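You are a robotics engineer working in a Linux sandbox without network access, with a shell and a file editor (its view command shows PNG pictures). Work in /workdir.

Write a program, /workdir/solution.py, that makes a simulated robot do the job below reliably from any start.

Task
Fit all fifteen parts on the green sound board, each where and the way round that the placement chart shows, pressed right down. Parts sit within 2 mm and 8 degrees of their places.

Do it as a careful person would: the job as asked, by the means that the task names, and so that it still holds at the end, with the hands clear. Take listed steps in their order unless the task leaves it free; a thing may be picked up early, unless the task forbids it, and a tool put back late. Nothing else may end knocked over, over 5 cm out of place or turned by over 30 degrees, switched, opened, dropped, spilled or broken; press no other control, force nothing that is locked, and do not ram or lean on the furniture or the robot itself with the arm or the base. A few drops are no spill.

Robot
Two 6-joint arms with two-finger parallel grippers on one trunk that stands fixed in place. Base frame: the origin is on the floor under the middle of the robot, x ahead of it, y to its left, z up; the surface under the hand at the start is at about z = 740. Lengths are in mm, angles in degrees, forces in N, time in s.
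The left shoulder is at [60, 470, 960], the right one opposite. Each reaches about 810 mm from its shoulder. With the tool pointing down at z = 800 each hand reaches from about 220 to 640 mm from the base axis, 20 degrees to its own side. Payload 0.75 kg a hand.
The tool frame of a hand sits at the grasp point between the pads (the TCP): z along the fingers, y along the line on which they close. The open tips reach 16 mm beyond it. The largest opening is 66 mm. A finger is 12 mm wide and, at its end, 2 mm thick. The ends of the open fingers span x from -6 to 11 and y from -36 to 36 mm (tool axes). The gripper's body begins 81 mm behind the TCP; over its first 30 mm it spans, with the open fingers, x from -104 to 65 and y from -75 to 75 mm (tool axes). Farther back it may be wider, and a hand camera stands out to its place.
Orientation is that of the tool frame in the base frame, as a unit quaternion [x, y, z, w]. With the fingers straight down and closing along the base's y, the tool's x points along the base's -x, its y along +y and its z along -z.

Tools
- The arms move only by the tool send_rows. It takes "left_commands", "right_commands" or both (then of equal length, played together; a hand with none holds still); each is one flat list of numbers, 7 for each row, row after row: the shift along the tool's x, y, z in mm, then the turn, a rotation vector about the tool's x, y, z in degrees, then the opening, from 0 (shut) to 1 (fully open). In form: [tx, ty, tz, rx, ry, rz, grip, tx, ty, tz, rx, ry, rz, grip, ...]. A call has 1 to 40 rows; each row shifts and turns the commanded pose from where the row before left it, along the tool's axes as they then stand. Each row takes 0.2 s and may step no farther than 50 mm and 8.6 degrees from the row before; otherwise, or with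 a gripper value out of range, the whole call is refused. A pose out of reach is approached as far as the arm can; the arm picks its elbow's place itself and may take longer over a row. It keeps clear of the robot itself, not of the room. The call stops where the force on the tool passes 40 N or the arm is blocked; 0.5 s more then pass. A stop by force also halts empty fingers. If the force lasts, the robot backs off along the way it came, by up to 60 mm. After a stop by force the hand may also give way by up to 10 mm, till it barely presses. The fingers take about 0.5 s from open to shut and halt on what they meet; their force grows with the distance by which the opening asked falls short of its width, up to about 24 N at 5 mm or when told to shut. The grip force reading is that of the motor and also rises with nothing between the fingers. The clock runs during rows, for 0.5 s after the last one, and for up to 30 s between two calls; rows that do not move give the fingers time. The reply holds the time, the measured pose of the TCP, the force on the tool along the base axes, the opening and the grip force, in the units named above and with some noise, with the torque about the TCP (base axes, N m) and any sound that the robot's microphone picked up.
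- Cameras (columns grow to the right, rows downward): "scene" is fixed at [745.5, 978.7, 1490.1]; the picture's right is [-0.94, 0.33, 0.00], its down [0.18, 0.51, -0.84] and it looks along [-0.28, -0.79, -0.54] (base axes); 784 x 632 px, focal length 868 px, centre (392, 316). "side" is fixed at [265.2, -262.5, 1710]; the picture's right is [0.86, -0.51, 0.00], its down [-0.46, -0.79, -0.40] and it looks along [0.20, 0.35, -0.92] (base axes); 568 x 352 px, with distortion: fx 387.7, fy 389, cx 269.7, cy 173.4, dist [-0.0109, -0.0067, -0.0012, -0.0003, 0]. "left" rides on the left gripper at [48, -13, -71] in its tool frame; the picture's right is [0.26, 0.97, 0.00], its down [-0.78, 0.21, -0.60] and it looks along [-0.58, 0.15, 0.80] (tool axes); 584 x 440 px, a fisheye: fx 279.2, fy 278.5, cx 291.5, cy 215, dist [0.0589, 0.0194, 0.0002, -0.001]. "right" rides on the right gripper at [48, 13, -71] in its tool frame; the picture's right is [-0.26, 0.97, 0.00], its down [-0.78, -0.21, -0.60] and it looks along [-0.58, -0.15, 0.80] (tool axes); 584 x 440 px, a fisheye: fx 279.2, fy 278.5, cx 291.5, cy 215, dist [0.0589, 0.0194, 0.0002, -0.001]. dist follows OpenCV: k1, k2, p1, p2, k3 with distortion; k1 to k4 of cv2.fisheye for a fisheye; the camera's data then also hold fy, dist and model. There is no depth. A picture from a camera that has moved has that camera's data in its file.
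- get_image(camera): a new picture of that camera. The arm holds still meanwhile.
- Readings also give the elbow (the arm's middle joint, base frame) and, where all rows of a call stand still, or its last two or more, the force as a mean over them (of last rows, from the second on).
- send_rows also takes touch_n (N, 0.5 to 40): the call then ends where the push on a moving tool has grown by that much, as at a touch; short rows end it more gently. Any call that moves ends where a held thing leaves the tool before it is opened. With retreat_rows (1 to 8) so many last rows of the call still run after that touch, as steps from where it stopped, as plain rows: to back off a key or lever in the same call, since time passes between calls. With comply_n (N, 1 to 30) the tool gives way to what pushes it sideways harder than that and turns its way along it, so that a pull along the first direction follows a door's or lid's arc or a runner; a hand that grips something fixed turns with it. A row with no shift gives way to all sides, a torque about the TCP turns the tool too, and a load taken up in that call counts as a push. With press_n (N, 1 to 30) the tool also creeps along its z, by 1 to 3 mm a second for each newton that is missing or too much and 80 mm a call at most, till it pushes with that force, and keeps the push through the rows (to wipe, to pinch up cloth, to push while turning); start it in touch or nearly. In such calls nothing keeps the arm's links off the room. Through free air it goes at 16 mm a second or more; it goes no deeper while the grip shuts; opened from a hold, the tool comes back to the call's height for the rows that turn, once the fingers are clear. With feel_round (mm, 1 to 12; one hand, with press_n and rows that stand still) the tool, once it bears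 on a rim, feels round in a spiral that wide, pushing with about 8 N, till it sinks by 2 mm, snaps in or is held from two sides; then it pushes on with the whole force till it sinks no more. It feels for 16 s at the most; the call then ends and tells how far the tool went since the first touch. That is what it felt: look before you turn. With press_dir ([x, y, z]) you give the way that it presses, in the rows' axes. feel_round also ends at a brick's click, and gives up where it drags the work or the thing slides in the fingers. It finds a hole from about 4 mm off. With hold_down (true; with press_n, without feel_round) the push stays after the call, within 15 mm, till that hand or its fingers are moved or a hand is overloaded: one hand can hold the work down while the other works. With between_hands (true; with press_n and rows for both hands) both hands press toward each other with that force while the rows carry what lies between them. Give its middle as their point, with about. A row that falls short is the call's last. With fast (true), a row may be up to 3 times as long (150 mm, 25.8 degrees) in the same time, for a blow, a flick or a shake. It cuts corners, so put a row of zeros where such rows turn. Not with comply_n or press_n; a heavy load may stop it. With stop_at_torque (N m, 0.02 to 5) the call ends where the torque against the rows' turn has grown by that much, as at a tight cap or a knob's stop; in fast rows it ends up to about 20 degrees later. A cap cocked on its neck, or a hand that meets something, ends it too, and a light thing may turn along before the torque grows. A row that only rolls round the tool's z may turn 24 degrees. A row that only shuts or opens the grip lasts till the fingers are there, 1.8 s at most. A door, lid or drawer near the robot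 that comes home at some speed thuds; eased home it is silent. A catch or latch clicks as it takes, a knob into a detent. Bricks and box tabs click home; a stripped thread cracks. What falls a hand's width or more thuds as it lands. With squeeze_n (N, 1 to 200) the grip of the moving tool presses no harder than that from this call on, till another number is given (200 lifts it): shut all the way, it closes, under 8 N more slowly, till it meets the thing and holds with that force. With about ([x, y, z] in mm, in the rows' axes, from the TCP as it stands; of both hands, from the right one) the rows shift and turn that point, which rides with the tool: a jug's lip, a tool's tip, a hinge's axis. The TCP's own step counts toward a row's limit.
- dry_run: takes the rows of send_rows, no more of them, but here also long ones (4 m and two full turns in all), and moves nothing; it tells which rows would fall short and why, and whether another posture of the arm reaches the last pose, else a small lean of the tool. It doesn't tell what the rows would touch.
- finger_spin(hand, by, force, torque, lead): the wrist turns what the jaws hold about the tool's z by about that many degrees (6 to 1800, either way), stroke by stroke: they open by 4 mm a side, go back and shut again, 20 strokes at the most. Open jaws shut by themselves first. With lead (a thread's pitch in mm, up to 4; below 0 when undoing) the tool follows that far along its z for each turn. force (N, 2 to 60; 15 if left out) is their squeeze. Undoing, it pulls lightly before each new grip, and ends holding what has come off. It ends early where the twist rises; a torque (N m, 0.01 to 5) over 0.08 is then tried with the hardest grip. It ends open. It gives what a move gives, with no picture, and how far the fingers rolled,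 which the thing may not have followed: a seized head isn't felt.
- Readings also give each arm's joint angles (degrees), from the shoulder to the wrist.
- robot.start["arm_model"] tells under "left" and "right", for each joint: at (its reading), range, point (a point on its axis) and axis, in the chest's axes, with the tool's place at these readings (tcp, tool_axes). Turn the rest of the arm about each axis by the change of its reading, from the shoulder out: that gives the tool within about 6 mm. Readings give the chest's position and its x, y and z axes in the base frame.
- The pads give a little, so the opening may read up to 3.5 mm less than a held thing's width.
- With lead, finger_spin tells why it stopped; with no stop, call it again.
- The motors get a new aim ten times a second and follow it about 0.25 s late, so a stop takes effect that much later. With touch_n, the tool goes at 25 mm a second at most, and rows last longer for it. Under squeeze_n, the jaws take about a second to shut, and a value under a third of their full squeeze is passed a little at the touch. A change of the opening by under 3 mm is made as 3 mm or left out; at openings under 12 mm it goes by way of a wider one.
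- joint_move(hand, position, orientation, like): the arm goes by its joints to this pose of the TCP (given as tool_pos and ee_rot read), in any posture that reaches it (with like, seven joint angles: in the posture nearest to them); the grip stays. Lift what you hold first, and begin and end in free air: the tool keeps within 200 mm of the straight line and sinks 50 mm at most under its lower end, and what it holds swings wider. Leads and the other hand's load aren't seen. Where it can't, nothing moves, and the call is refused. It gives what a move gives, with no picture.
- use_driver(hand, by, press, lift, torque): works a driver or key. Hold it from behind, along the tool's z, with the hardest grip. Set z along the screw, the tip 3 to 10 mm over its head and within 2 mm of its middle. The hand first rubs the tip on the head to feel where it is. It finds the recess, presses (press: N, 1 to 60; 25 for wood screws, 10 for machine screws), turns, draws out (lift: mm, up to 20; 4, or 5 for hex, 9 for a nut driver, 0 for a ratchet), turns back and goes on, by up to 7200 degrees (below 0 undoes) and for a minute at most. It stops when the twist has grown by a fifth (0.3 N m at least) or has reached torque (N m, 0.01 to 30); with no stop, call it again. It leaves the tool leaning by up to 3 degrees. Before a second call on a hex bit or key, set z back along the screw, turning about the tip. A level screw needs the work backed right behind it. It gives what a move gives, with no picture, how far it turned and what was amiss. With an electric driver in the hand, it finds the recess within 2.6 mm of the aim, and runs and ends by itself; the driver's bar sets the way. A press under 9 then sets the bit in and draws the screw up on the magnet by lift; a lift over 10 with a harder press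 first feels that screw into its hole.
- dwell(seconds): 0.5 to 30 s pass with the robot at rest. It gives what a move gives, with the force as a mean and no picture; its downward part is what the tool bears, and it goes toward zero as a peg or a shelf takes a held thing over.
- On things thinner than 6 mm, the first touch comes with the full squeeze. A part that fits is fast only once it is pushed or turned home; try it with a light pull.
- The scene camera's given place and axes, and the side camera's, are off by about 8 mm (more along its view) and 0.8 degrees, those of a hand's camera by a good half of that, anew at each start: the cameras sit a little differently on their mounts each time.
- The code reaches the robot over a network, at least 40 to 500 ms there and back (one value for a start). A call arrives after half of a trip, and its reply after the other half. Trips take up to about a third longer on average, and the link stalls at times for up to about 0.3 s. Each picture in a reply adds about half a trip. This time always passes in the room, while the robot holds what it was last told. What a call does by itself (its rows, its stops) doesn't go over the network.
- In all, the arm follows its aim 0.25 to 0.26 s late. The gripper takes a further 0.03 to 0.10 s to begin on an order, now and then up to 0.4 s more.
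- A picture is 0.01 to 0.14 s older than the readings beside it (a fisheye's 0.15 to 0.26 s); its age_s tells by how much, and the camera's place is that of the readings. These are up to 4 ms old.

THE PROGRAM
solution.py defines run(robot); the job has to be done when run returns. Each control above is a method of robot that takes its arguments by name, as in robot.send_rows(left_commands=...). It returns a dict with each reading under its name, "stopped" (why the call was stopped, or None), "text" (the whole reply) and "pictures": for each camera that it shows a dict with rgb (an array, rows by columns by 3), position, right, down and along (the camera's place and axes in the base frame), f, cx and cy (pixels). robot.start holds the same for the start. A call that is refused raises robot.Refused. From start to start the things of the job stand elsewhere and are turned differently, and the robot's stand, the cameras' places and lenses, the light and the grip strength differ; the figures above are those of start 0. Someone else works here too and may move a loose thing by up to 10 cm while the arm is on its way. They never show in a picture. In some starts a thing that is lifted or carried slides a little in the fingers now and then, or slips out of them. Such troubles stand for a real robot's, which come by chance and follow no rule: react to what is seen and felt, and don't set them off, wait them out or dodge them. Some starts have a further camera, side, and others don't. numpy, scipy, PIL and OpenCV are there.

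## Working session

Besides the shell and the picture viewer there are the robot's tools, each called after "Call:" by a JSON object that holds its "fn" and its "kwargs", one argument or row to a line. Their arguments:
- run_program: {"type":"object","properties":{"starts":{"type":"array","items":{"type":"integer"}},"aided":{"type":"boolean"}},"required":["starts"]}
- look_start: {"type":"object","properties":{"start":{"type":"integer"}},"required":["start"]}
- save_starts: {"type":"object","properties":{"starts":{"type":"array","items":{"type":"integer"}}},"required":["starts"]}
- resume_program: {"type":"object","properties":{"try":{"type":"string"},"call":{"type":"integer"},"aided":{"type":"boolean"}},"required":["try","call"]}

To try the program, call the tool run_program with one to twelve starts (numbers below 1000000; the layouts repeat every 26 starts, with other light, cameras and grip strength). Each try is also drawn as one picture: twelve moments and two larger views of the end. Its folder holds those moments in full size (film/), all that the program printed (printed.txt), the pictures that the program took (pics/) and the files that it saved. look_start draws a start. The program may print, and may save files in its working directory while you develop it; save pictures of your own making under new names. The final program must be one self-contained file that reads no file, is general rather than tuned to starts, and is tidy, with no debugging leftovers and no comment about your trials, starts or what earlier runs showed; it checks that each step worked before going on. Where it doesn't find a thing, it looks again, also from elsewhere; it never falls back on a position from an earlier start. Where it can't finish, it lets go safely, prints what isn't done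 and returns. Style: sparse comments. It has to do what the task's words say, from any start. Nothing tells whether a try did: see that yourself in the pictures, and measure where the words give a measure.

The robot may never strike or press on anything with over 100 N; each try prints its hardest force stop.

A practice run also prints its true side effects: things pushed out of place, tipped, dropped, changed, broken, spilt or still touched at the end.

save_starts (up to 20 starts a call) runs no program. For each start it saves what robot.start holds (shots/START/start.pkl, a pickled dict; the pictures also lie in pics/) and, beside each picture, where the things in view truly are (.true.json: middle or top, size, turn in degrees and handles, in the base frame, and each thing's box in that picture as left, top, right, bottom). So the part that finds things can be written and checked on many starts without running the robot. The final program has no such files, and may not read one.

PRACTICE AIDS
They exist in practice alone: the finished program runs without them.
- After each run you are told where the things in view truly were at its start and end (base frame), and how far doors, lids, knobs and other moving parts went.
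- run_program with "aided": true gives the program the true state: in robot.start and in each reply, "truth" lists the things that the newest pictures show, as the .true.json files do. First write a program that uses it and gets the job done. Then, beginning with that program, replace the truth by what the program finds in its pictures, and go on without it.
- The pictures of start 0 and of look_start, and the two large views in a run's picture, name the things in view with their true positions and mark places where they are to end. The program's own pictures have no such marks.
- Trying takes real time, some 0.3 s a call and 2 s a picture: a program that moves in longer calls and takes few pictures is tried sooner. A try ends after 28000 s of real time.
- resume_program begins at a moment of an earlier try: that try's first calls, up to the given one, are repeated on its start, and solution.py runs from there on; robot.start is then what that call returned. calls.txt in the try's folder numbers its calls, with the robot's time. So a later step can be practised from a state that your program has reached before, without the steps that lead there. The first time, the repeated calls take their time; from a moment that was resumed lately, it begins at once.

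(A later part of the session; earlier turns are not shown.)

```bash
cd /workdir; cat > kin0.py <<'E'
import pickle,numpy as np
from scipy.spatial.transform import Rotation as Rot
for s in (0,1):
  d=pickle.load(open(f'shots/{s}/start.pkl','rb'))
  for h in ('left','right'):
    m=d['arm_model'][h]
    P=np.array(m['point']);A=np.array(m['axis']);q=np.array(m['at']);tcp=np.array(m['tcp']);R=np.array(m['tool_axes']).T
    # back to zero pose
    for i in range(7):
        if not A[i].any(): continue
        Q=Rot.from_rotvec(-np.radians(q[i])*A[i]/np.linalg.norm(A[i])).as_matrix()
        for j in range(i+1,7):
            P[j]=P[i]+Q@(P[j]-P[i]);A[j]=Q@A[j]
        tcp=P[i]+Q@(tcp-P[i]);R=Q@R
    print(h);print(np.round(np.c_[P,A],2));print(tcp.round(1));print(R.round(3))
E
python3 kin0.py | head -30
```

```text
left
[[ 60.   470.   -48.     0.     0.    -1.  ]
 [ 60.   470.     0.     0.     1.     0.  ]
 [ 60.   470.     0.     0.     0.     0.  ]
 [119.6  469.98 300.04   0.     1.     0.  ]
 [119.59 470.05 500.    -0.    -0.    -1.  ]
 [119.65 470.   600.02  -0.     1.    -0.  ]
 [119.67 470.   704.74  -0.    -0.    -1.  ]]
[119.6 470.  799.7]
[[ 1.     0.001 -0.001]
 [-0.001  1.     0.   ]
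 [ 0.001  0.     1.   ]]
right
[[  60.   -470.    -48.1     0.      0.      1.  ]
 [  60.   -470.      0.     -0.      1.      0.  ]
 [  60.   -470.      0.      0.      0.      0.  ]
 [ 119.56 -469.98  299.95   -0.      1.     -0.  ]
 [ 119.55 -470.01  500.05    0.     -0.      1.  ]
 [ 119.53 -469.98  599.95   -0.      1.     -0.  ]
 [ 119.46 -469.96  704.66    0.      0.      1.  ]]
[ 119.4 -469.9  799.7]
[[ 1.    -0.001 -0.001]
 [ 0.001  1.     0.   ]
 [ 0.001 -0.     1.   ]]
left
[[ 60.   470.   -48.     0.     0.    -1.  ]
 [ 60.   470.     0.    -0.     1.     0.  ]
 [ 60.   470.     0.     0.     0.     0.  ]
 [119.55 470.03 300.04  -0.     1.     0.  ]
 [119.62 469.99 500.07  -0.     0.    -1.  ]
```

```bash
cd /workdir; cat > base.py <<'E'
import numpy as np, time, os, pickle
from scipy.spatial.transform import Rotation as Rot
DOWN=np.array([[-1,0,0],[0,1,0],[0,0,-1.]])
def rx(a): return Rot.from_euler('x',a,degrees=True).as_matrix()
def rz(a): return Rot.from_euler('z',a,degrees=True).as_matrix()
def ry(a): return Rot.from_euler('y',a,degrees=True).as_matrix()
def lean(az,tilt,flip=False):
    """tool leaning by tilt toward azimuth az, camera beneath (flip: on top)"""
    R=rz(az)@ry(-tilt)@DOWN
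    return R@rz(180) if flip else R
SH={'left':np.array([60,470,960.]),'right':np.array([60,-470,960.])}
SG={'left':-1,'right':1}
def fk(h,q):
    s=SG[h]
    R=rz(s*q[0])@ry(q[1]); e=SH[h]+R@[59.55,0,300]; R=R@ry(q[3]); w=e+R@[0,0,300]
    R=R@rz(s*q[4])@ry(q[5])@rz(s*q[6])
    return w+R@[0,0,199.7],R
def ik(h,p,R):
    s=SG[h]; w=np.asarray(p)-R[:,2]*199.7-SH[h]
    a=np.degrees(np.arctan2(w[1],w[0])); r=np.hypot(w[0],w[1]); d=np.linalg.norm(w)
    L1=np.hypot(59.55,300); off=np.degrees(np.arctan2(59.55,300))
    c=(d*d-L1*L1-300**2)/(2*L1*300)
    if abs(c)>1: return None
    b=np.arccos(c); q4=np.degrees(b)+off
    q2=np.degrees(np.arctan2(r,w[2])-np.arctan2(300*np.sin(b),L1+300*np.cos(b)))-off
    M=(rz(a)@ry(q2+q4)).T@R
    e=Rot.from_matrix(M).as_euler('ZYZ',degrees=True)
    return np.array([s*a,q2,0,q4,s*e[0],e[1],s*e[2]])
def pose(r,h): return np.array(r[h+'_tool_pos']),Rot.from_quat(r[h+'_ee_rot']).as_matrix()
E
cat > e1.py <<'E'
def run(robot):
    t0=time.time()
    def show(tag,r,h='right'):
        print(tag,round(time.time()-t0,1),r['time_s'],r[h+'_tool_pos'],r[h+'_ee_rot'],r[h+'_contact_force'],r[h+'_joint angles'],r[h+'_width'],r['stopped'],list(r.get('pictures',{})))
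    log=[]
    def jm(h,p,R):
        print('ik',np.round(ik(h,p,R),1))
        r=robot.joint_move(hand=h,position=list(map(float,p)),orientation=list(Rot.from_matrix(R).as_quat()))
        show('jm %s'%p,r,h); return r
    def pic(c):
        r=robot.get_image(camera=c); log.append(r); print('pic',round(time.time()-t0,1)); return r
    r=jm('right',[470,-30,900],lean(0,30)); print(r['text'])
    r=pic('right'); print(r['text'],r.keys())
    r=robot.send_rows(right_commands=[0,0,0,0,0,0,1]*2); show('still',r); print(r['text'])
    r=robot.send_rows(right_commands=[0,0,0,0,0,0,1]*2); show('still',r)
    r=robot.send_rows(right_commands=[0,0,20,0,0,0,1]*2); show('down40',r)
    for k in range(6):
        r=robot.send_rows(right_commands=[1,0,0,0,0,0,1]); show('x+1',r)
    for k in range(6):
        r=robot.send_rows(right_commands=[-1,0,0,0,0,0,1]); show('x-1',r)
    pic('right')
    r=robot.dry_run(right_commands=[0,0,0,0,45,0,1,0,0,0,0,-90,0,1]); print(r['text'])
    r=jm('right',[500,-20,860],lean(0,30,True)); pic('right'); pic('scene')
    r=jm('right',[500,-20,810],lean(0,35,True)); pic('right')
    r=jm('right',[500,30,810],lean(20,35,True)); pic('right')
    r=jm('right',[500,-70,810],lean(0,35,True)); pic('right')
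    r=robot.send_rows(right_commands=[0,0,0,0,0,0,0.5]); show('half',r); pic('right')
    r=robot.send_rows(right_commands=[0,0,0,0,0,0,0.25]); show('q',r); pic('right')
    r=robot.send_rows(right_commands=[0,0,0,0,0,0,0]); show('shut',r); pic('right'); pic('scene')
    pickle.dump(log,open('log.pkl','wb'))
E
cat base.py e1.py > solution.py; python3 -c "
from base import *
for p,R in [([470,-30,900],lean(0,30)),([500,-20,860],lean(0,30,True)),([500,30,810],lean(20,35,True))]: print(ik('right',p,R))
print(fk('left',[30.0, 3.5, 0.0, 83.7, 0.1, 93.6, 29.8]))"
```

```text
[ 54.82051283  42.39251885   0.          60.80032391 -27.73000686
  61.43735845  64.96509049]
[  52.91477062   51.46190294    0.           51.51853905  -27.1983058
   60.76964045 -117.02807453]
[  54.19935401   57.33821371    0.           51.76587699  -27.52031586
   44.24467007 -130.428536  ]
(array([ 384.24531023,  282.3952153 , 1070.77969909]), array([[-0.99990942,  0.00362325, -0.01296261],
       [ 0.00355256,  0.99997871,  0.00547261],
       [ 0.01298216,  0.00542607, -0.99990101]]))
```

Call:
{"fn": "run_program", "kwargs": {
  "starts": [0],
  "aided": true
}}

```text
start 0: the program ran to its end; ended at 25 s after 35 calls; force stops 0; side effects: none; picture: runs/005_start0/film.png
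truly, at the start (base frame, mm): buzzer middle [490.0, 264.0, 749.0], turned -2.0 degrees; power jack middle [636.0, -32.0, 745.0], turned 77.0 degrees; relay middle [332.0, -81.0, 748.0], turned 80.0 degrees; terminal block middle [557.0, 265.0, 746.0], turned 180.0 degrees; terminal block middle [473.0, 27.0, 758.0], turned -168.0 degrees; film capacitor middle [650.0, -228.0, 744.0], turned 150.0 degrees; choke coil middle [400.0, -265.0, 747.0], turned 159.0 degrees; volume control middle [622.0, 41.0, 747.0], turned -57.0 degrees; audio transformer middle [397.0, -166.0, 749.0], turned 146.0 degrees; small capacitor middle [606.0, 288.0, 746.0], turned 165.0 degrees; small capacitor middle [588.0, -306.0, 746.0], turned 51.0 degrees; voice module middle [588.0, -235.0, 762.0], turned -90.0 degrees; large capacitor middle [377.0, 263.0, 749.0], turned 170.0 degrees; large capacitor middle [410.0, -49.0, 749.0], turned -45.0 degrees; amplifier module middle [340.0, -32.0, 747.0], turned -64.0 degrees; minus key middle [456.0, 400.0, 755.0], turned -109.0 degrees
truly, at the end (base frame, mm): buzzer middle [490.0, 264.0, 749.0], turned -2.0 degrees; power jack middle [636.0, -32.0, 745.0], turned 77.0 degrees; relay middle [332.0, -81.0, 748.0], turned 80.0 degrees; terminal block middle [557.0, 265.0, 746.0], turned 180.0 degrees; terminal block middle [473.0, 27.0, 758.0], turned -168.0 degrees; film capacitor middle [650.0, -228.0, 744.0], turned 150.0 degrees; choke coil middle [400.0, -265.0, 747.0], turned 159.0 degrees; volume control middle [622.0, 41.0, 747.0], turned -57.0 degrees; audio transformer middle [397.0, -166.0, 749.0], turned 146.0 degrees; small capacitor middle [606.0, 288.0, 746.0], turned 165.0 degrees; small capacitor middle [588.0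, -306.0, 746.0], turned 51.0 degrees; voice module middle [588.0, -235.0, 762.0], turned -90.0 degrees; large capacitor middle [377.0, 263.0, 749.0], turned 170.0 degrees; large capacitor middle [410.0, -49.0, 749.0], turned -45.0 degrees; amplifier module middle [340.0, -32.0, 747.0], turned -64.0 degrees; white parts tray middle [522.0, -210.0, 746.0], turned -90.0 degrees
6.1 None []
x+1 11.5 9.6 [484.6, -33.2, 852.2] [0.001, 0.968, -0.007, 0.25] [2.1, 2.8, 1.8] [53.2, 47.9, 0.0, 59.6, -27.7, 58.1, 65.1] 66.1 None []
x-1 12.3 10.4 [484.2, -33.4, 851.2] [0.0, 0.969, -0.007, 0.249] [3.2, 3.9, 0.5] [53.3, 47.9, 0.0, 59.8, -27.7, 58.0, 65.1] 66.1 None []
x-1 13.1 11.2 [484.2, -33.4, 851.1] [0.0, 0.969, -0.007, 0.249] [0.6, 1.3, 0.6] [53.3, 47.9, 0.0, 59.8, -27.7, 58.0, 65.1] 66.1 None []
x-1 14.4 12.0 [484.2, -33.3, 851.1] [0.0, 0.969, -0.007, 0.249] [-1.1, -0.2, 0.2] [53.3, 47.9, 0.0, 59.8, -27.7, 58.0, 65.1] 66.1 None []
x-1 15.1 12.8 [484.9, -33.0, 851.9] [-0.002, 0.968, -0.007, 0.249] [-5.2, -6.5, 0.3] [53.3, 47.9, 0.0, 59.5, -27.7, 58.1, 64.8] 66.1 None []
x-1 15.7 13.6 [485.3, -33.1, 852.4] [-0.003, 0.968, -0.007, 0.249] [-5.6, -6.8, 0.6] [53.2, 47.9, 0.0, 59.4, -27.7, 58.2, 64.6] 66.1 None []
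x-1 16.4 14.3 [486.2, -32.1, 855.1] [-0.003, 0.968, -0.006, 0.25] [-4.9, -8.2, 1.3] [53.2, 48.0, 0.0, 58.8, -27.5, 58.5, 64.3] 66.1 None []
pic 18.2
right hand would fall short: row 1, 2 (row 1: joint 2 at its end (1 is at the shoulder); short by 0.0 mm and 23.0 degrees; another posture of the arm reaches the last pose)
ik [  52.9   51.5    0.    51.5  -27.2   60.8 -117. ]
jm [500, -20, 860] 20.8 17.6 [496.2, -21.7, 851.1] [0.968, 0.001, 0.252, 0.006] [-4.4, -4.1, 1.2] [53.1, 51.9, 0.0, 52.2, -27.1, 60.7, -116.8] 66.1 None []
pic 23.0
pic 24.4
ik [  54.1   54.1    0.    58.3  -36.4   51.5 -106.8]
jm [500, -20, 810] 25.1 18.8 [498.8, -22.6, 804.6] [0.956, -0.001, 0.293, 0.002] [-0.2, 0.1, 1.4] [53.9, 54.3, 0.0, 58.5, -35.7, 51.5, -107.2] 66.1 None []
pic 26.9
ik [  54.2   57.3    0.    51.8  -27.5   44.2 -130.4]
jm [500, 30, 810] 28.0 20.1 [497.4, 24.2, 798.8] [0.942, 0.167, 0.288, -0.043] [-5.6, -8.6, 1.8] [54.1, 57.6, 0.0, 53.0, -27.8, 44.1, -130.2] 66.1 None []
pic 29.9
ik [  50.9   46.     0.    74.5  -40.4   43.3 -103. ]
jm [500, -70, 810] 31.0 21.4 [495.6, -75.1, 786.9] [0.958, 0.005, 0.287, 0.015] [5.9, 6.9, -3.2] [50.8, 48.2, 0.0, 74.4, -40.0, 43.4, -103.5] 66.1 None []
pic 32.8
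half 33.8 22.6 [495.5, -75.4, 786.6] [0.958, 0.004, 0.287, 0.014] [5.6, 7.7, -3.4] [50.8, 48.1, 0.0, 74.7, -40.4, 43.1, -103.0] 32.9 None []
pic 35.7
q 36.5 23.7 [495.5, -76.1, 786.9] [0.958, 0.004, 0.287, 0.015] [3.0, 4.5, -4.5] [50.8, 48.1, 0.0, 74.8, -40.4, 43.3, -103.0] 17.1 None []
pic 38.7
shut 39.5 24.8 [495.4, -76.8, 787.0] [0.958, 0.003, 0.287, 0.017] [1.8, 2.5, -3.6] [50.8, 48.1, 0.0, 74.7, -40.4, 43.6, -103.0] 0.0 None []
pic 41.4
pic 43.0
```

```bash
cd /workdir; head -c 4500 runs/005_start0/printed.txt | grep -v "^left\|^chest"; ls runs/005_start0 runs/005_start0/pics; head -5 runs/005_start0/calls.txt
```

```text
ik [ 54.8  42.4   0.   60.8 -27.7  61.4  65. ]
jm [470, -30, 900] 1.6 1.9 [468.3, -30.3, 894.7] [0.0, 0.968, -0.002, 0.251] [0.3, 1.1, 2.4] [54.8, 42.9, 0.0, 60.6, -26.9, 61.8, 64.5] 66.1 None []
time_s: 1.9
right_tool_pos: [468.3, -30.3, 894.7]
right_ee_rot: [0.0, 0.968, -0.002, 0.251]
right_contact_force: [0.3, 1.1, 2.4]
right_moment: [-0.06, 0.09, -0.11]
right_width: 66.1
right_finger_force: 0.0
right_joint angles: [54.8, 42.9, 0.0, 60.6, -26.9, 61.8, 64.5]
right_elbow: [203.0, -268.1, 1139.0]
pic 4.2
taken dict_keys(['stopped', 'text', 'taken', 'truth', 'pictures'])
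still 4.9 3.0 [467.8, -30.8, 893.3] [-0.001, 0.968, -0.004, 0.25] [0.4, 1.6, 2.2] [54.8, 42.9, 0.0, 60.9, -27.0, 61.7, 64.5] 66.1 None []
time_s: 3.0
right_tool_pos: [467.8, -30.8, 893.3]
right_ee_rot: [-0.001, 0.968, -0.004, 0.25]
right_contact_force: [0.4, 1.6, 2.2]
right_mean force: [0.62, 1.53, 2.07]
right_moment: [-0.05, 0.11, -0.06]
right_width: 66.1
right_finger_force: 0.2
right_joint angles: [54.8, 42.9, 0.0, 60.9, -27.0, 61.7, 64.5]
right_elbow: [203.0, -268.1, 1139.0]
right joints allow a turn about the tool's z of: [110.0, -240.0]
still 5.7 4.0 [467.7, -30.9, 893.0] [-0.001, 0.968, -0.004, 0.25] [-0.3, 1.9, 1.2] [54.8, 42.9, 0.0, 60.9, -27.0, 61.7, 64.5] 66.1 None []
down40 6.6 4.9 [486.1, -34.1, 854.7] [0.0, 0.969, -0.008, 0.247] [-5.8, -6.8, 1.4] [53.0, 47.9, 0.0, 59.0, -27.2, 58.8, 64.4] 66.1 None []
x+1 7.3 5.7 [486.4, -33.7, 854.9] [0.0, 0.969, -0.007, 0.248] [-3.5, -4.2, 1.9] [53.0, 47.9, 0.0, 59.0, -27.3, 58.6, 64.4] 66.1 None []
x+1 8.5 6.5 [486.7, -33.7, 854.9] [-0.001, 0.969, -0.007, 0.249] [-3.5, -4.5, 0.9] [53.0, 47.9, 0.0, 59.0, -27.4, 58.6, 64.4] 66.1 None []
x+1 9.1 7.3 [487.0, -33.4, 855.0] [0.001, 0.968, -0.006, 0.249] [1.2, 1.3, 1.1] [53.0, 47.9, 0.0, 59.0, -27.5, 58.4, 64.6] 66.1 None []
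x+1 9.9 8.1 [486.3, -32.6, 854.8] [0.001, 0.968, -0.006, 0.25] [1.3, 1.7, 1.2] [53.1, 47.9, 0.0, 59.0, -27.5, 58.4, 64.7] 66.1 None []
x+1 10.7 8.9 [485.6, -33.0, 853.7] [0.001, 0.968, -0.006, 0.249] [2.5, 2.5, 1.0] [53.2, 47.9, 0.0, 59.3, -27.6, 58.2, 64.9] 66.1 None []
x+1 11.5 9.6 [484.6, -33.2, 852.2] [0.001, 0.968, -0.007, 0.25] [2.1, 2.8, 1.8] [53.2, 47.9, 0.0, 59.6, -27.7, 58.1, 65.1] 66.1 None []
x-1 12.3 10.4 [484.2, -33.4, 851.2] [0.0, 0.969, -0.007, 0.249] [3.2, 3.9, 0.5] [53.3, 47.9, 0.0, 59.8, -27.7, 58.0, 65.1] 66.1 None []
x-1 13.1 11.2 [484.2, -33.4, 851.1] [0.0, 0.969, -0.007, 0.249] [0.6, 1.3, 0.6] [53.3, 47.9, 0.0, 59.8, -27.7, 58.0, 65.1] 66.1 None []
x-1 14.4 12.0 [484.2, -33.3, 851.1] [0.0, 0.969, -0.007, 0.249] [-1.1, -0.2, 0.2] [53.3, 47.9, 0.0, 59.8, -27.7, 58.0, 65.1] 66.1 None []
x-1 15.1 12.8 [484.9, -33.0, 851.9] [-0.002, 0.968, -0.007, 0.249] [-5.2, -6.5, 0.3] [53.3, 47.9, 0.0, 59.5, -27.7, 58.1, 64.8] 66.1 None []
x-1 15.7 13.6 [485.3, -33.1, 852.4] [-0.003, 0.968, -0.007, 0.249] [-5.6, -6.8, 0.6] [53.2, 47.9, 0.0, 59.4, -27.7, 58.2, 64.6] 66.1 None []
x-1 16.4 14.3 [486.2, -32.1, 855.1] [-0.003, 0.968, -0.006, 0.25] [-4.9, -8.2, 1.3] [53.2, 48.0, 0.0, 58.8, -27.5, 58.5, 64.3] 66.1 None []
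pic 18.2
right hand would fall short: row 1, 2 (row 1: joint 2 at its end (1 is at the shoulder); short by 0.0 mm and 23.0 degrees; another posture of the arm reaches the last pose)
ik [  52.9   51.5    0.    51.5  -27.2   60.8 -117. ]
jm [500, -20, 860] 20.8 17.6 [496.2, -21.7, 851.1] [0.968, 0.001, 0.252, 0.006] [-4.4, -4.1, 1.2] [53.1, 51.9, 0.0, 52.2, -27.1, 60.7, -116.8] 66.1 None []
pic 23.0
pic 24.4
ik [  54.1   54.1    0.    58.3  -36.4   51.5 -106.8]
jm [500, -20, 810] 25.1 18.8 [498.8, -22.6, 804.6] [0.956, -0.001, 0.293, 0.002] [-0.2, 0.1, 1.4] [53.9, 54.3, 0.0, 58.5, -35.7, 51.5, -107.2] 66.1 None []
pic 26.9
ik [  54.2   57.3
runs/005_start0:
calls.txt
film
film.png
log.pkl
pics
printed.txt
solution.py

runs/005_start0/pics:
000_left.json
000_left.png
000_right.json
000_right.png
000_scene.json
000_scene.png
000_side.json
000_side.png
002_right.json
002_right.png
020_right.json
020_right.png
024_right.json
024_right.png
025_scene.json
025_scene.png
027_right.json
027_right.png
029_right.json
029_right.png
031_right.json
031_right.png
033_right.json
033_right.png
036_right.json
036_right.png
038_right.json
038_right.png
039_scene.json
039_scene.png
1 1.9 s joint_move
2 1.9 s get_image
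3 3.0 s send_rows
4 4.0 s send_rows
5 4.9 s send_rows
```

View /workdir/runs/005_start0/film.png

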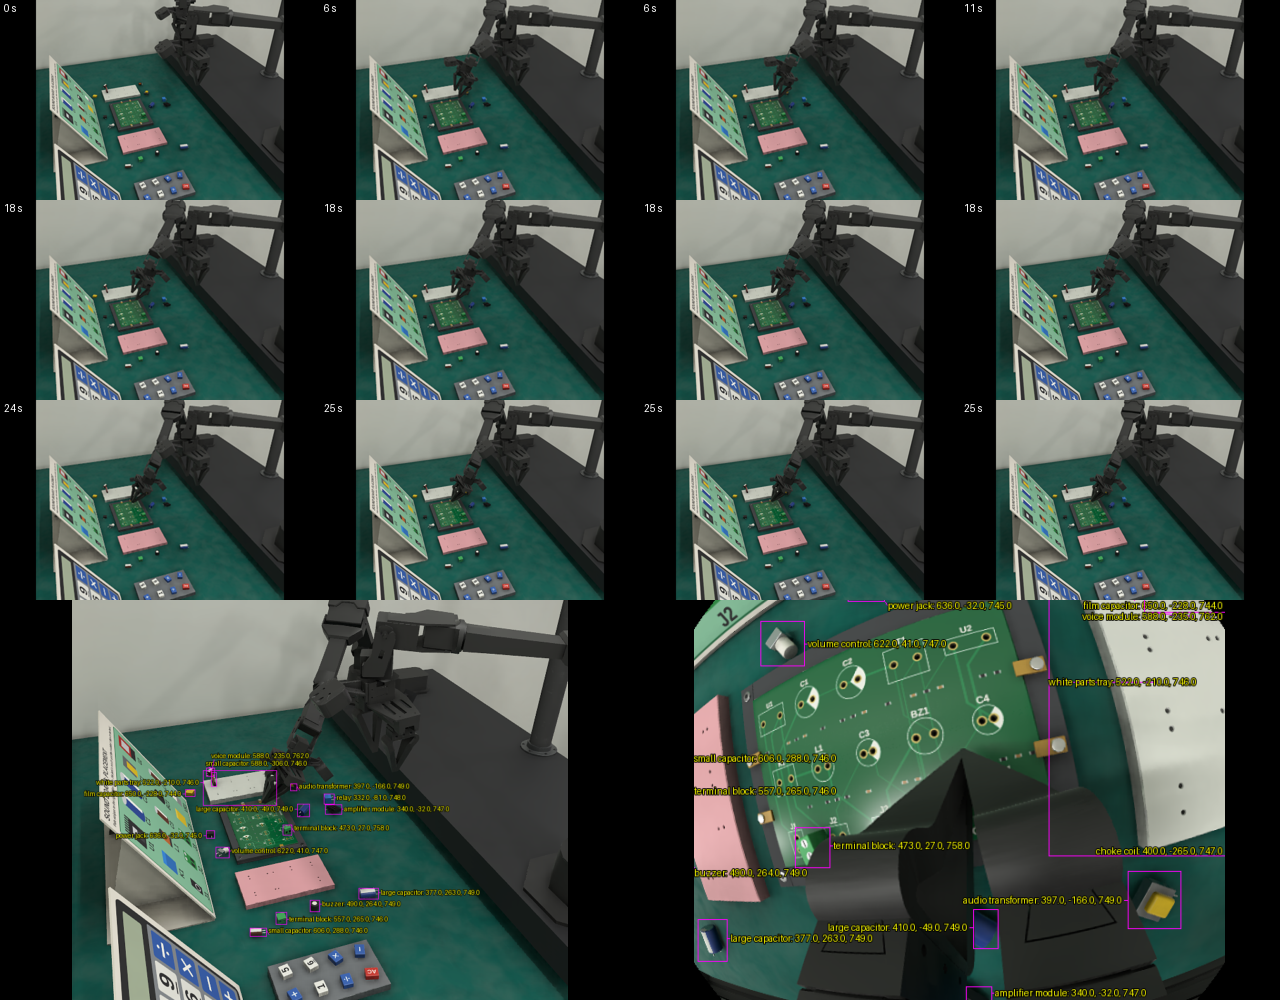

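```bash
cd /workdir; cat > mont.py <<'E'
import cv2,sys,numpy as np
# mont.py out cols scale files...
out,cols,sc=sys.argv[1],int(sys.argv[2]),float(sys.argv[3])
ims=[]
for f in sys.argv[4:]:
    crop=None
    if '@' in f: f,c=f.split('@'); crop=list(map(int,c.split(',')))
    im=cv2.imread(f)
    if crop: im=im[crop[1]:crop[3],crop[0]:crop[2]]
    im=cv2.resize(im,None,fx=sc,fy=sc,interpolation=cv2.INTER_CUBIC if sc>1 else cv2.INTER_AREA)
    cv2.putText(im,f.split('/')[-1][:-4],(4,14),0,0.45,(0,255,255),1); ims.append(im)
h=max(i.shape[0] for i in ims);w=max(i.shape[1] for i in ims)
ims=[np.pad(i,((0,h-i.shape[0]),(0,w-i.shape[1]),(0,0))) for i in ims]
while len(ims)%cols: ims.append(ims[0]*0)
cv2.imwrite(out,np.vstack([np.hstack(ims[i:i+cols]) for i in range(0,len(ims),cols)]))
E
P=runs/005_start0/pics; python3 mont.py pics/m.png 2 1.5 $P/020_right.png $P/027_right.png $P/033_right.png $P/036_right.png
```

```text
(no output)
```

View /workdir/pics/m.png

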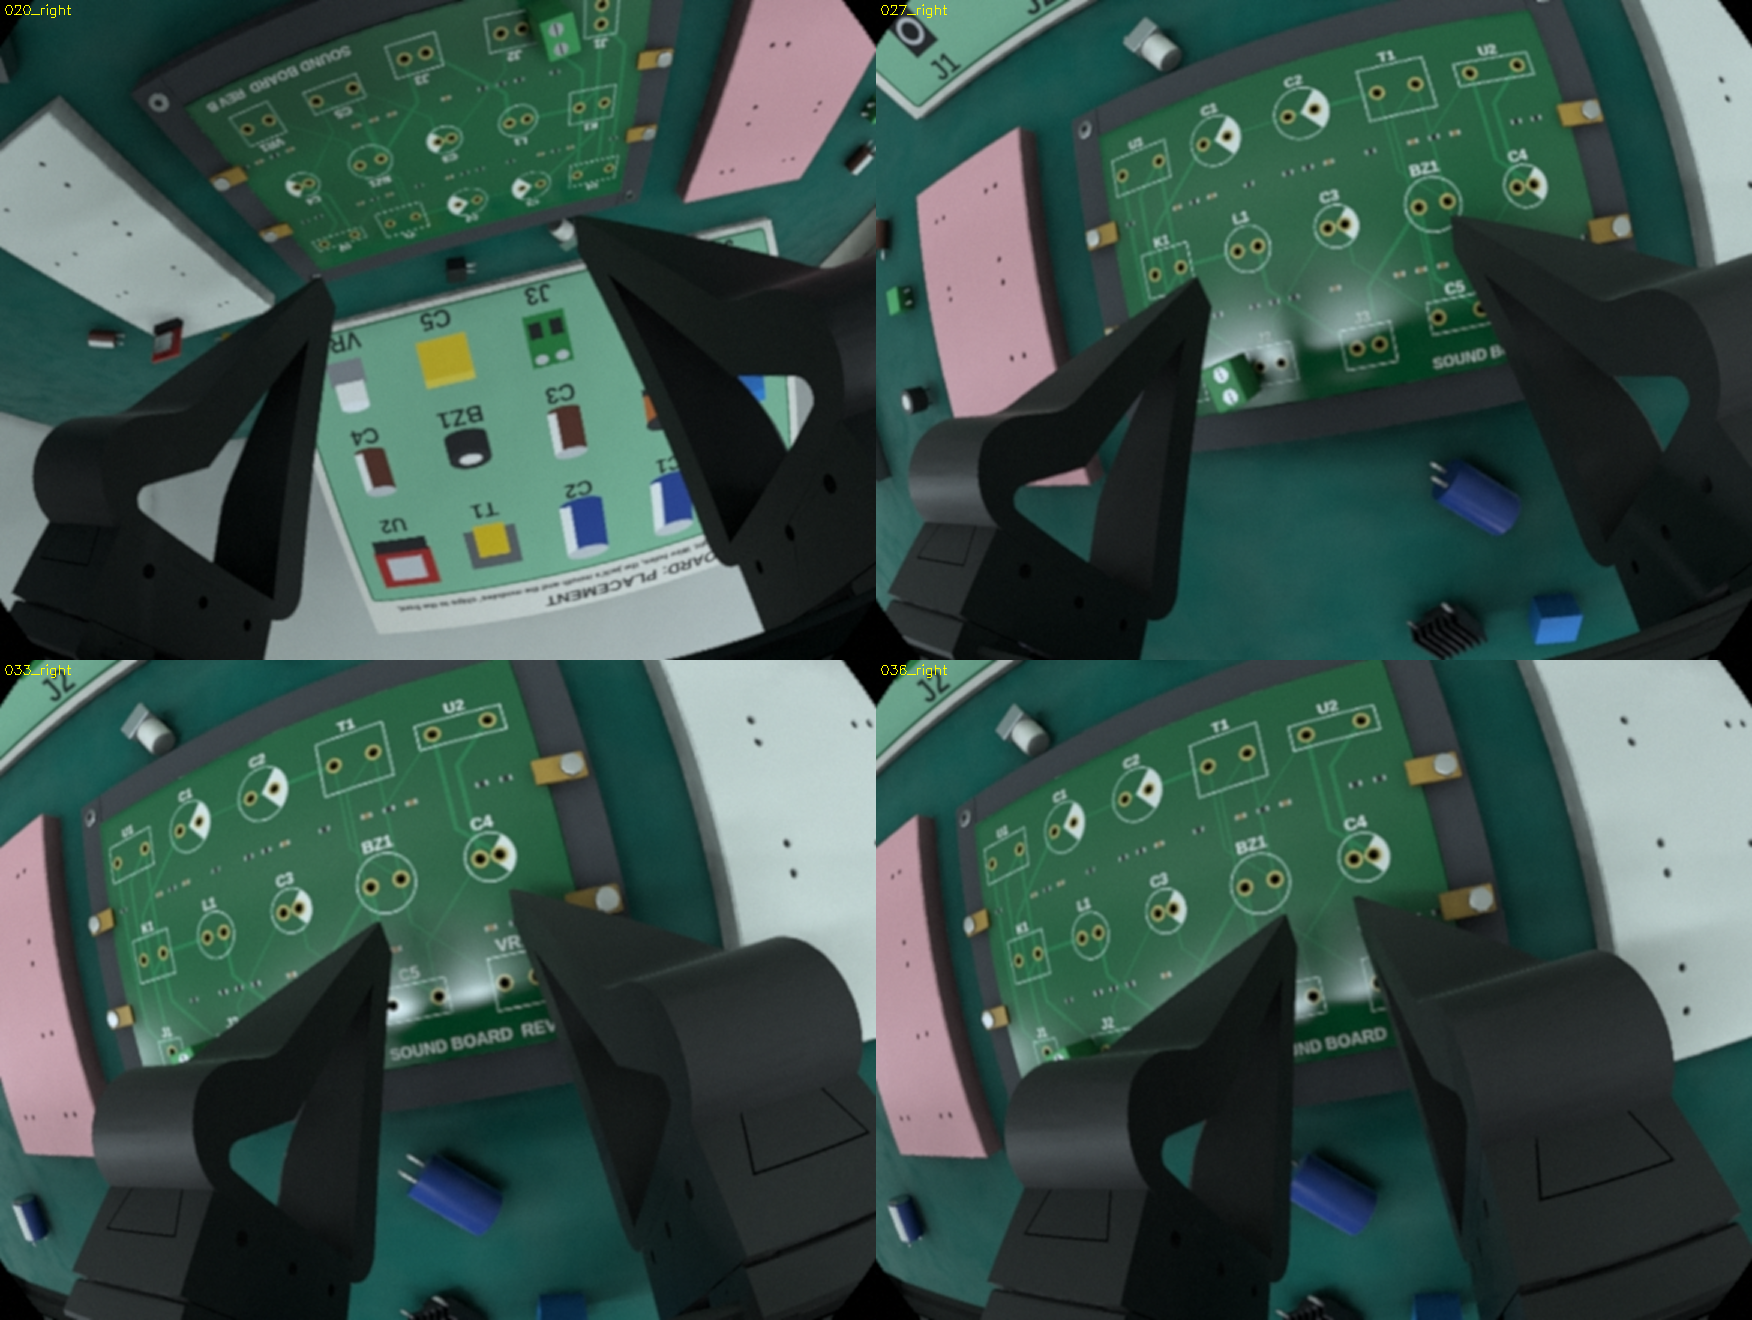

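```bash
cd /workdir; cat > cam.py <<'E'
import numpy as np,cv2,json
from scipy.spatial.transform import Rotation as Rot
class Cam:
    def __init__(s,d,rgb=None):
        s.p=np.array(d['position'],float); R=np.array([d['right'],d['down'],d['along']],float).T
        u,_,v=np.linalg.svd(R); s.R=u@v
        s.fx=d['f'];s.fy=d.get('fy',d['f']);s.cx=d['cx'];s.cy=d['cy'];s.k=np.array(d.get('dist',[0]*5));s.model=d.get('model','pin')
        s.rgb=d.get('rgb',rgb)
    def pc(s,c):
        if s.model=='fisheye':
            r=np.hypot(c[...,0],c[...,1])+1e-12;t=np.arctan2(r,c[...,2]);t2=t*t;k=s.k
            g=t*(1+t2*(k[0]+t2*(k[1]+t2*(k[2]+t2*k[3]))))/r
            x,y=c[...,0]*g,c[...,1]*g
        else:
            x,y=c[...,0]/c[...,2],c[...,1]/c[...,2];r2=x*x+y*y;k=s.k
            g=1+r2*(k[0]+r2*(k[1]+r2*k[4]))
            x,y=x*g+2*k[2]*x*y+k[3]*(r2+2*x*x),y*g+k[2]*(r2+2*y*y)+2*k[3]*x*y
        return np.stack([s.fx*x+s.cx,s.fy*y+s.cy],-1)
    def proj(s,P): return s.pc((np.asarray(P,float)-s.p)@s.R)
    def rayc(s,uv):
        uv=np.asarray(uv,float);x=(uv[...,0]-s.cx)/s.fx;y=(uv[...,1]-s.cy)/s.fy;r=np.hypot(x,y)+1e-12;k=s.k
        if s.model=='fisheye':
            t=r.copy()
            for _ in range(12):
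                t2=t*t;t=r/(1+t2*(k[0]+t2*(k[1]+t2*(k[2]+t2*k[3]))))
            return np.stack([x/r*np.sin(t),y/r*np.sin(t),np.cos(t)],-1)
        d=np.stack([x,y,np.ones_like(x)],-1);return d/np.linalg.norm(d,axis=-1,keepdims=True)
    def ray(s,uv): return s.rayc(uv)@s.R.T
    def onz(s,uv,z):
        d=s.ray(uv);return s.p+d*((z-s.p[2])/d[...,2])[...,None]
def load(f):
    return Cam(json.load(open(f[:-4]+'.json')),cv2.imread(f)[...,::-1].copy())
def ortho(c,x0,x1,y0,y1,z,sc):
    X,Y=np.meshgrid(np.arange(x1,x0,-1/sc),np.arange(y1,y0,-1/sc),indexing='ij')
    uv=c.proj(np.stack([X,Y,X*0+z],-1)).astype(np.float32)
    return cv2.remap(c.rgb,uv[...,0],uv[...,1],cv2.INTER_CUBIC)
E
python3 -c "
from cam import *
ims=[ortho(load(f'runs/005_start0/pics/{n}_right.png'),430,620,-160,110,754,3) for n in ('002','020','024','027')]
cv2.imwrite('pics/m.png',np.vstack([np.hstack(ims[:2]),np.hstack(ims[2:])])[...,::-1])"
```

```text
(no output)
```

View /workdir/pics/m.png

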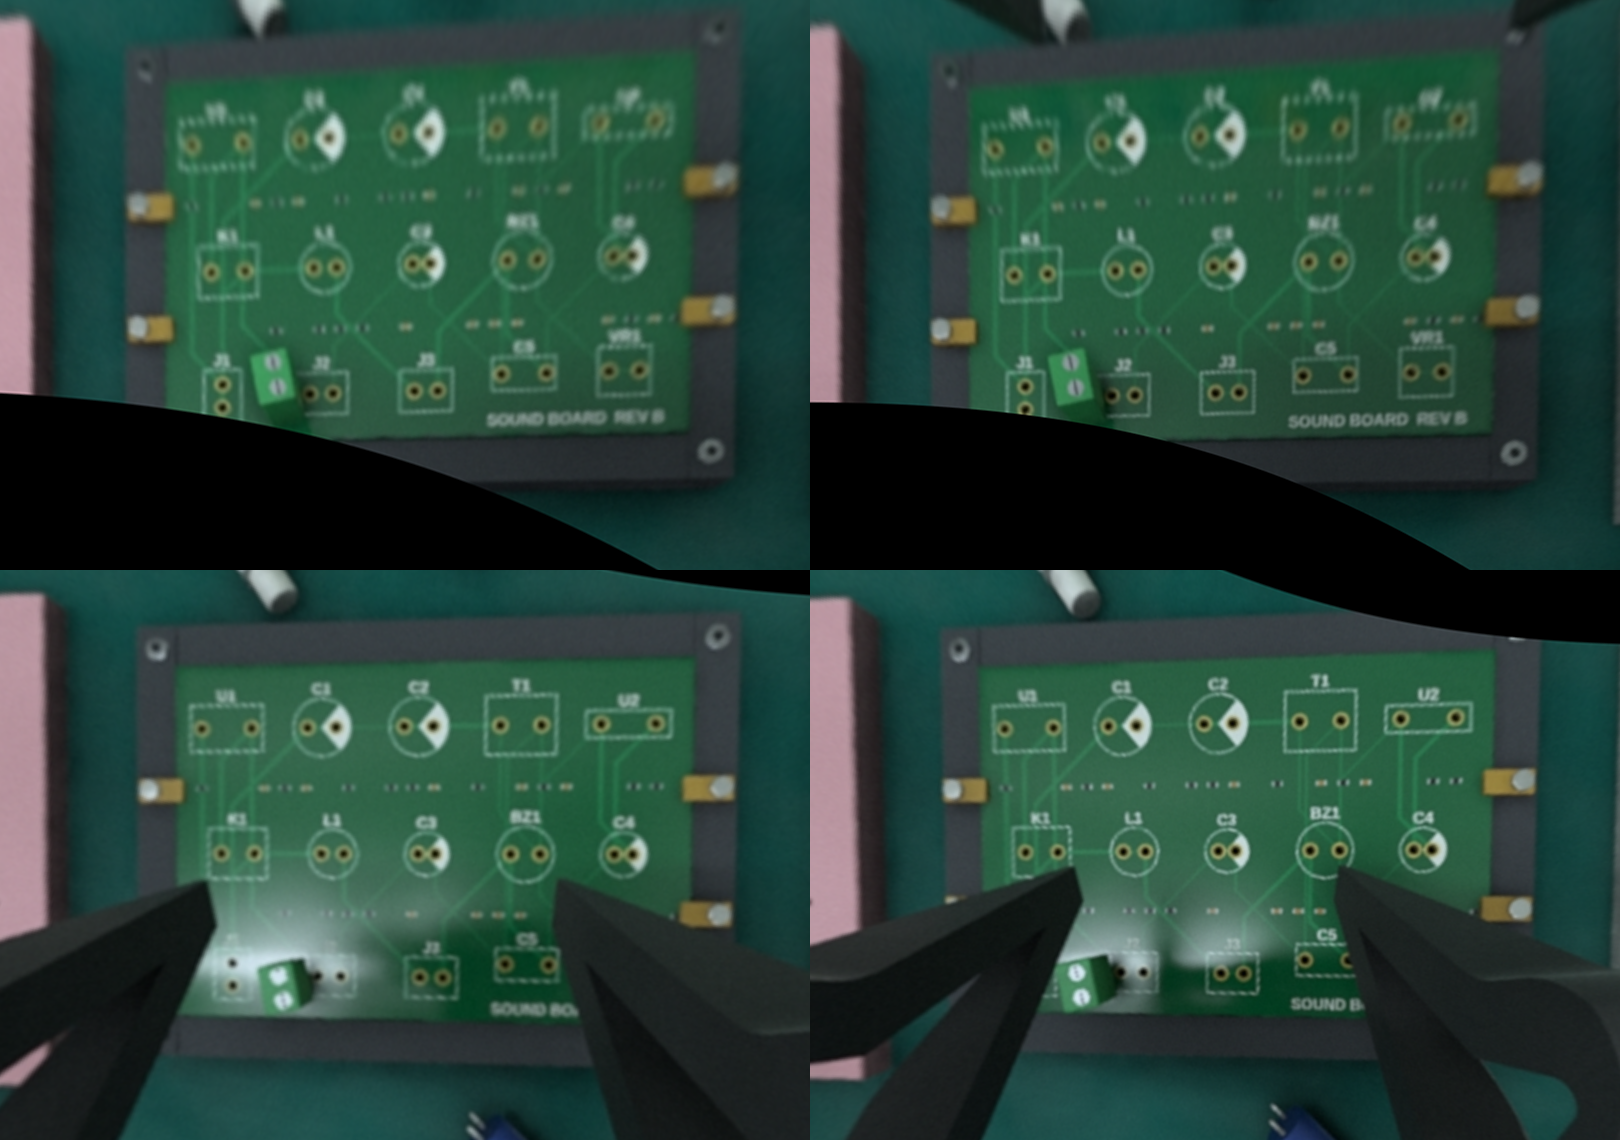

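```bash
cd /workdir; cat > e2.py <<'E'
def run(robot):
    log=[]
    last={'r':robot.start}
    def jm(h,p,R):
        q=ik(h,p,R)
        if q is None: print('noik',h,p); return None
        try: r=robot.joint_move(hand=h,position=list(map(float,p)),orientation=list(Rot.from_matrix(R).as_quat()))
        except robot.Refused as e: print('refused',h,p,np.round(q),e); return None
        r=robot.send_rows(**{h+'_commands':[0,0,0,0,0,0,1]})
        last['r']=r
        return r
    def pic(c,tag=''):
        r=robot.get_image(camera=c); log.append((tag,last['r'],r)); return r
    # gripper seen from the other hand
    jm('left',[400,200,950],lean(-45,30))
    jm('right',[450,-50,900],lean(45,45,True))
    for p,R in [([400,90,900],lean(-60,70,True)),([410,70,950],lean(-60,45,True))]:
        if jm('left',p,R): pic('left','grip')
    if jm('right',[450,-50,900],lean(45,45)): pic('left','grip'); pic('scene','grip')
    jm('left',[330,300,980],lean(-30,10))
    for p,R in [([480,-20,830],lean(0,40,True)),([440,-20,830],lean(0,25,True)),([470,30,810],lean(30,40,True)),([470,-70,810],lean(0,20,True)),([520,-60,810],lean(45,45,True)),([490,-20,810],lean(0,40)),([510,-20,820],lean(60,40))]:
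        if jm('right',p,R): pic('right','board')
    T=robot.start['truth']; T=T['things'] if isinstance(T,dict) else T
    for h in ('right','left'):
      for t in T:
        c=np.array(t['centre'])
        if (c[1]>100)!=(h=='left') or 'key' in t['name'] or 'tray' in t['name']: continue
        d=c-SH[h]; az=np.degrees(np.arctan2(d[1],d[0])); far=np.hypot(d[0],d[1])>600
        for da,ti,fl in ((-35,40,True),(35,40,True),(0,40,False)):
            R=lean(az+da,ti,fl)
            p=c-R[:,2]*(45 if fl else 55)+[0,0,12]
            if jm(h,p,R): pic(h,t['name'])
      jm(h,[300,-300*SG[h],980],lean(30*SG[h],10))
    pickle.dump(log,open('log.pkl','wb'))
E
cat base.py e2.py > solution.py
```

```text
(no output)
```

Call:
{"fn": "run_program", "kwargs": {
  "starts": [0],
  "aided": true
}}

```text
start 0: the program ran to its end; ended at 176 s after 162 calls; force stops 6, the hardest at 40 N; side effects: none; picture: runs/006_start0/film.png
truly, at the start (base frame, mm): buzzer middle [490.0, 264.0, 749.0], turned -2.0 degrees; power jack middle [636.0, -32.0, 745.0], turned 77.0 degrees; relay middle [332.0, -81.0, 748.0], turned 80.0 degrees; terminal block middle [557.0, 265.0, 746.0], turned 180.0 degrees; terminal block middle [473.0, 27.0, 758.0], turned -168.0 degrees; film capacitor middle [650.0, -228.0, 744.0], turned 150.0 degrees; choke coil middle [400.0, -265.0, 747.0], turned 159.0 degrees; volume control middle [622.0, 41.0, 747.0], turned -57.0 degrees; audio transformer middle [397.0, -166.0, 749.0], turned 146.0 degrees; small capacitor middle [606.0, 288.0, 746.0], turned 165.0 degrees; small capacitor middle [588.0, -306.0, 746.0], turned 51.0 degrees; voice module middle [588.0, -235.0, 762.0], turned -90.0 degrees; large capacitor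 middle [377.0, 263.0, 749.0], turned 170.0 degrees; large capacitor middle [410.0, -49.0, 749.0], turned -45.0 degrees; amplifier module middle [340.0, -32.0, 747.0], turned -64.0 degrees; minus key middle [456.0, 400.0, 755.0], turned -109.0 degrees
truly, at the end (base frame, mm): buzzer middle [490.0, 264.0, 749.0], turned -2.0 degrees; power jack middle [636.0, -32.0, 745.0], turned 77.0 degrees; relay middle [330.0, -81.0, 748.0], turned 77.0 degrees; terminal block middle [557.0, 265.0, 746.0], turned 180.0 degrees; terminal block middle [473.0, 27.0, 758.0], turned -168.0 degrees; film capacitor middle [650.0, -228.0, 744.0], turned 150.0 degrees; choke coil middle [364.0, -397.0, 748.0], turned 76.0 degrees; volume control middle [622.0, 41.0, 747.0], turned -57.0 degrees; audio transformer middle [371.0, -160.0, 749.0], turned 118.0 degrees; small capacitor middle [606.0, 288.0, 746.0], turned 165.0 degrees; small capacitor middle [588.0, -306.0, 746.0], turned 51.0 degrees; voice module middle [464.0, -367.0, 762.0], turned -116.0 degrees; large capacitor middle [377.0, 263.0, 749.0], turned 170.0 degrees; large capacitor middle [410.0, -49.0, 749.0], turned -45.0 degrees; amplifier module middle [341.0, -26.0, 747.0], turned -39.0 degrees; white parts tray middle [414.0, -318.0, 746.0], turned -115.0 degrees
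refused right [607.09685731 -33.13558917 791.47199994] [  46.   74.    0.   25.  -33.   55. -124.] it found no way there; nothing moved
refused right [627.18164776 -59.54846427 791.47199994] [ 29.  74.   0.  25.  33.  55. 124.] it found no way there; nothing moved
refused right [304.82548132 -90.91094114 794.47199994] [ 70.  28.   0. 119. -81.  30. -58.] it found no way there; nothing moved
noik right [593.30765406  37.33523469 793.47199994]
noik right [615.63039265  12.78459069 793.47199994]
refused right [313.25911027 -43.02751272 793.47199994] [ 70.  33.   0. 108. -73.  30. -69.] it found no way there; nothing moved
```

```bash
cd /workdir; python3 -c "
import pickle,glob
L=pickle.load(open('runs/006_start0/log.pkl','rb'))
fs=sorted(f for f in glob.glob('runs/006_start0/pics/*.png') if '000_' not in f)
print([(f.split('/')[-1][:-4],l[0][:8]) for f,l in zip(fs,L)])
"; P=runs/006_start0/pics; python3 mont.py pics/m.png 2 1.3 $(ls $P/*.png | grep -v 000_ | head -4)
```

```text
[('009_left', 'grip'), ('012_left', 'grip'), ('016_left', 'grip'), ('017_scene', 'grip'), ('023_right', 'board'), ('026_right', 'board'), ('030_right', 'board'), ('033_right', 'board'), ('037_right', 'board'), ('040_right', 'board'), ('044_right', 'board'), ('049_right', 'power ja'), ('054_right', 'relay'), ('057_right', 'relay'), ('061_right', 'terminal'), ('064_right', 'terminal'), ('068_right', 'terminal'), ('071_right', 'film cap'), ('075_right', 'film cap'), ('078_right', 'film cap'), ('082_right', 'choke co'), ('086_right', 'choke co'), ('089_right', 'choke co'), ('093_right', 'volume c'), ('096_right', 'audio tr'), ('100_right', 'audio tr'), ('103_right', 'audio tr'), ('107_right', 'small ca'), ('110_right', 'small ca'), ('114_right', 'small ca'), ('117_right', 'voice mo'), ('121_right', 'voice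 mo'), ('124_right', 'voice mo'), ('128_right', 'large ca'), ('131_right', 'large ca'), ('135_right', 'large ca'), ('139_right', 'amplifie'), ('143_right', 'amplifie'), ('148_left', 'buzzer'), ('152_left', 'buzzer'), ('155_left', 'buzzer'), ('158_left', 'terminal'), ('162_left', 'terminal'), ('165_left', 'terminal'), ('168_left', 'small ca'), ('172_left', 'small ca'), ('175_left', 'small ca'), ('178_left', 'large ca'), ('182_left', 'large ca'), ('185_left', 'large ca')]
```

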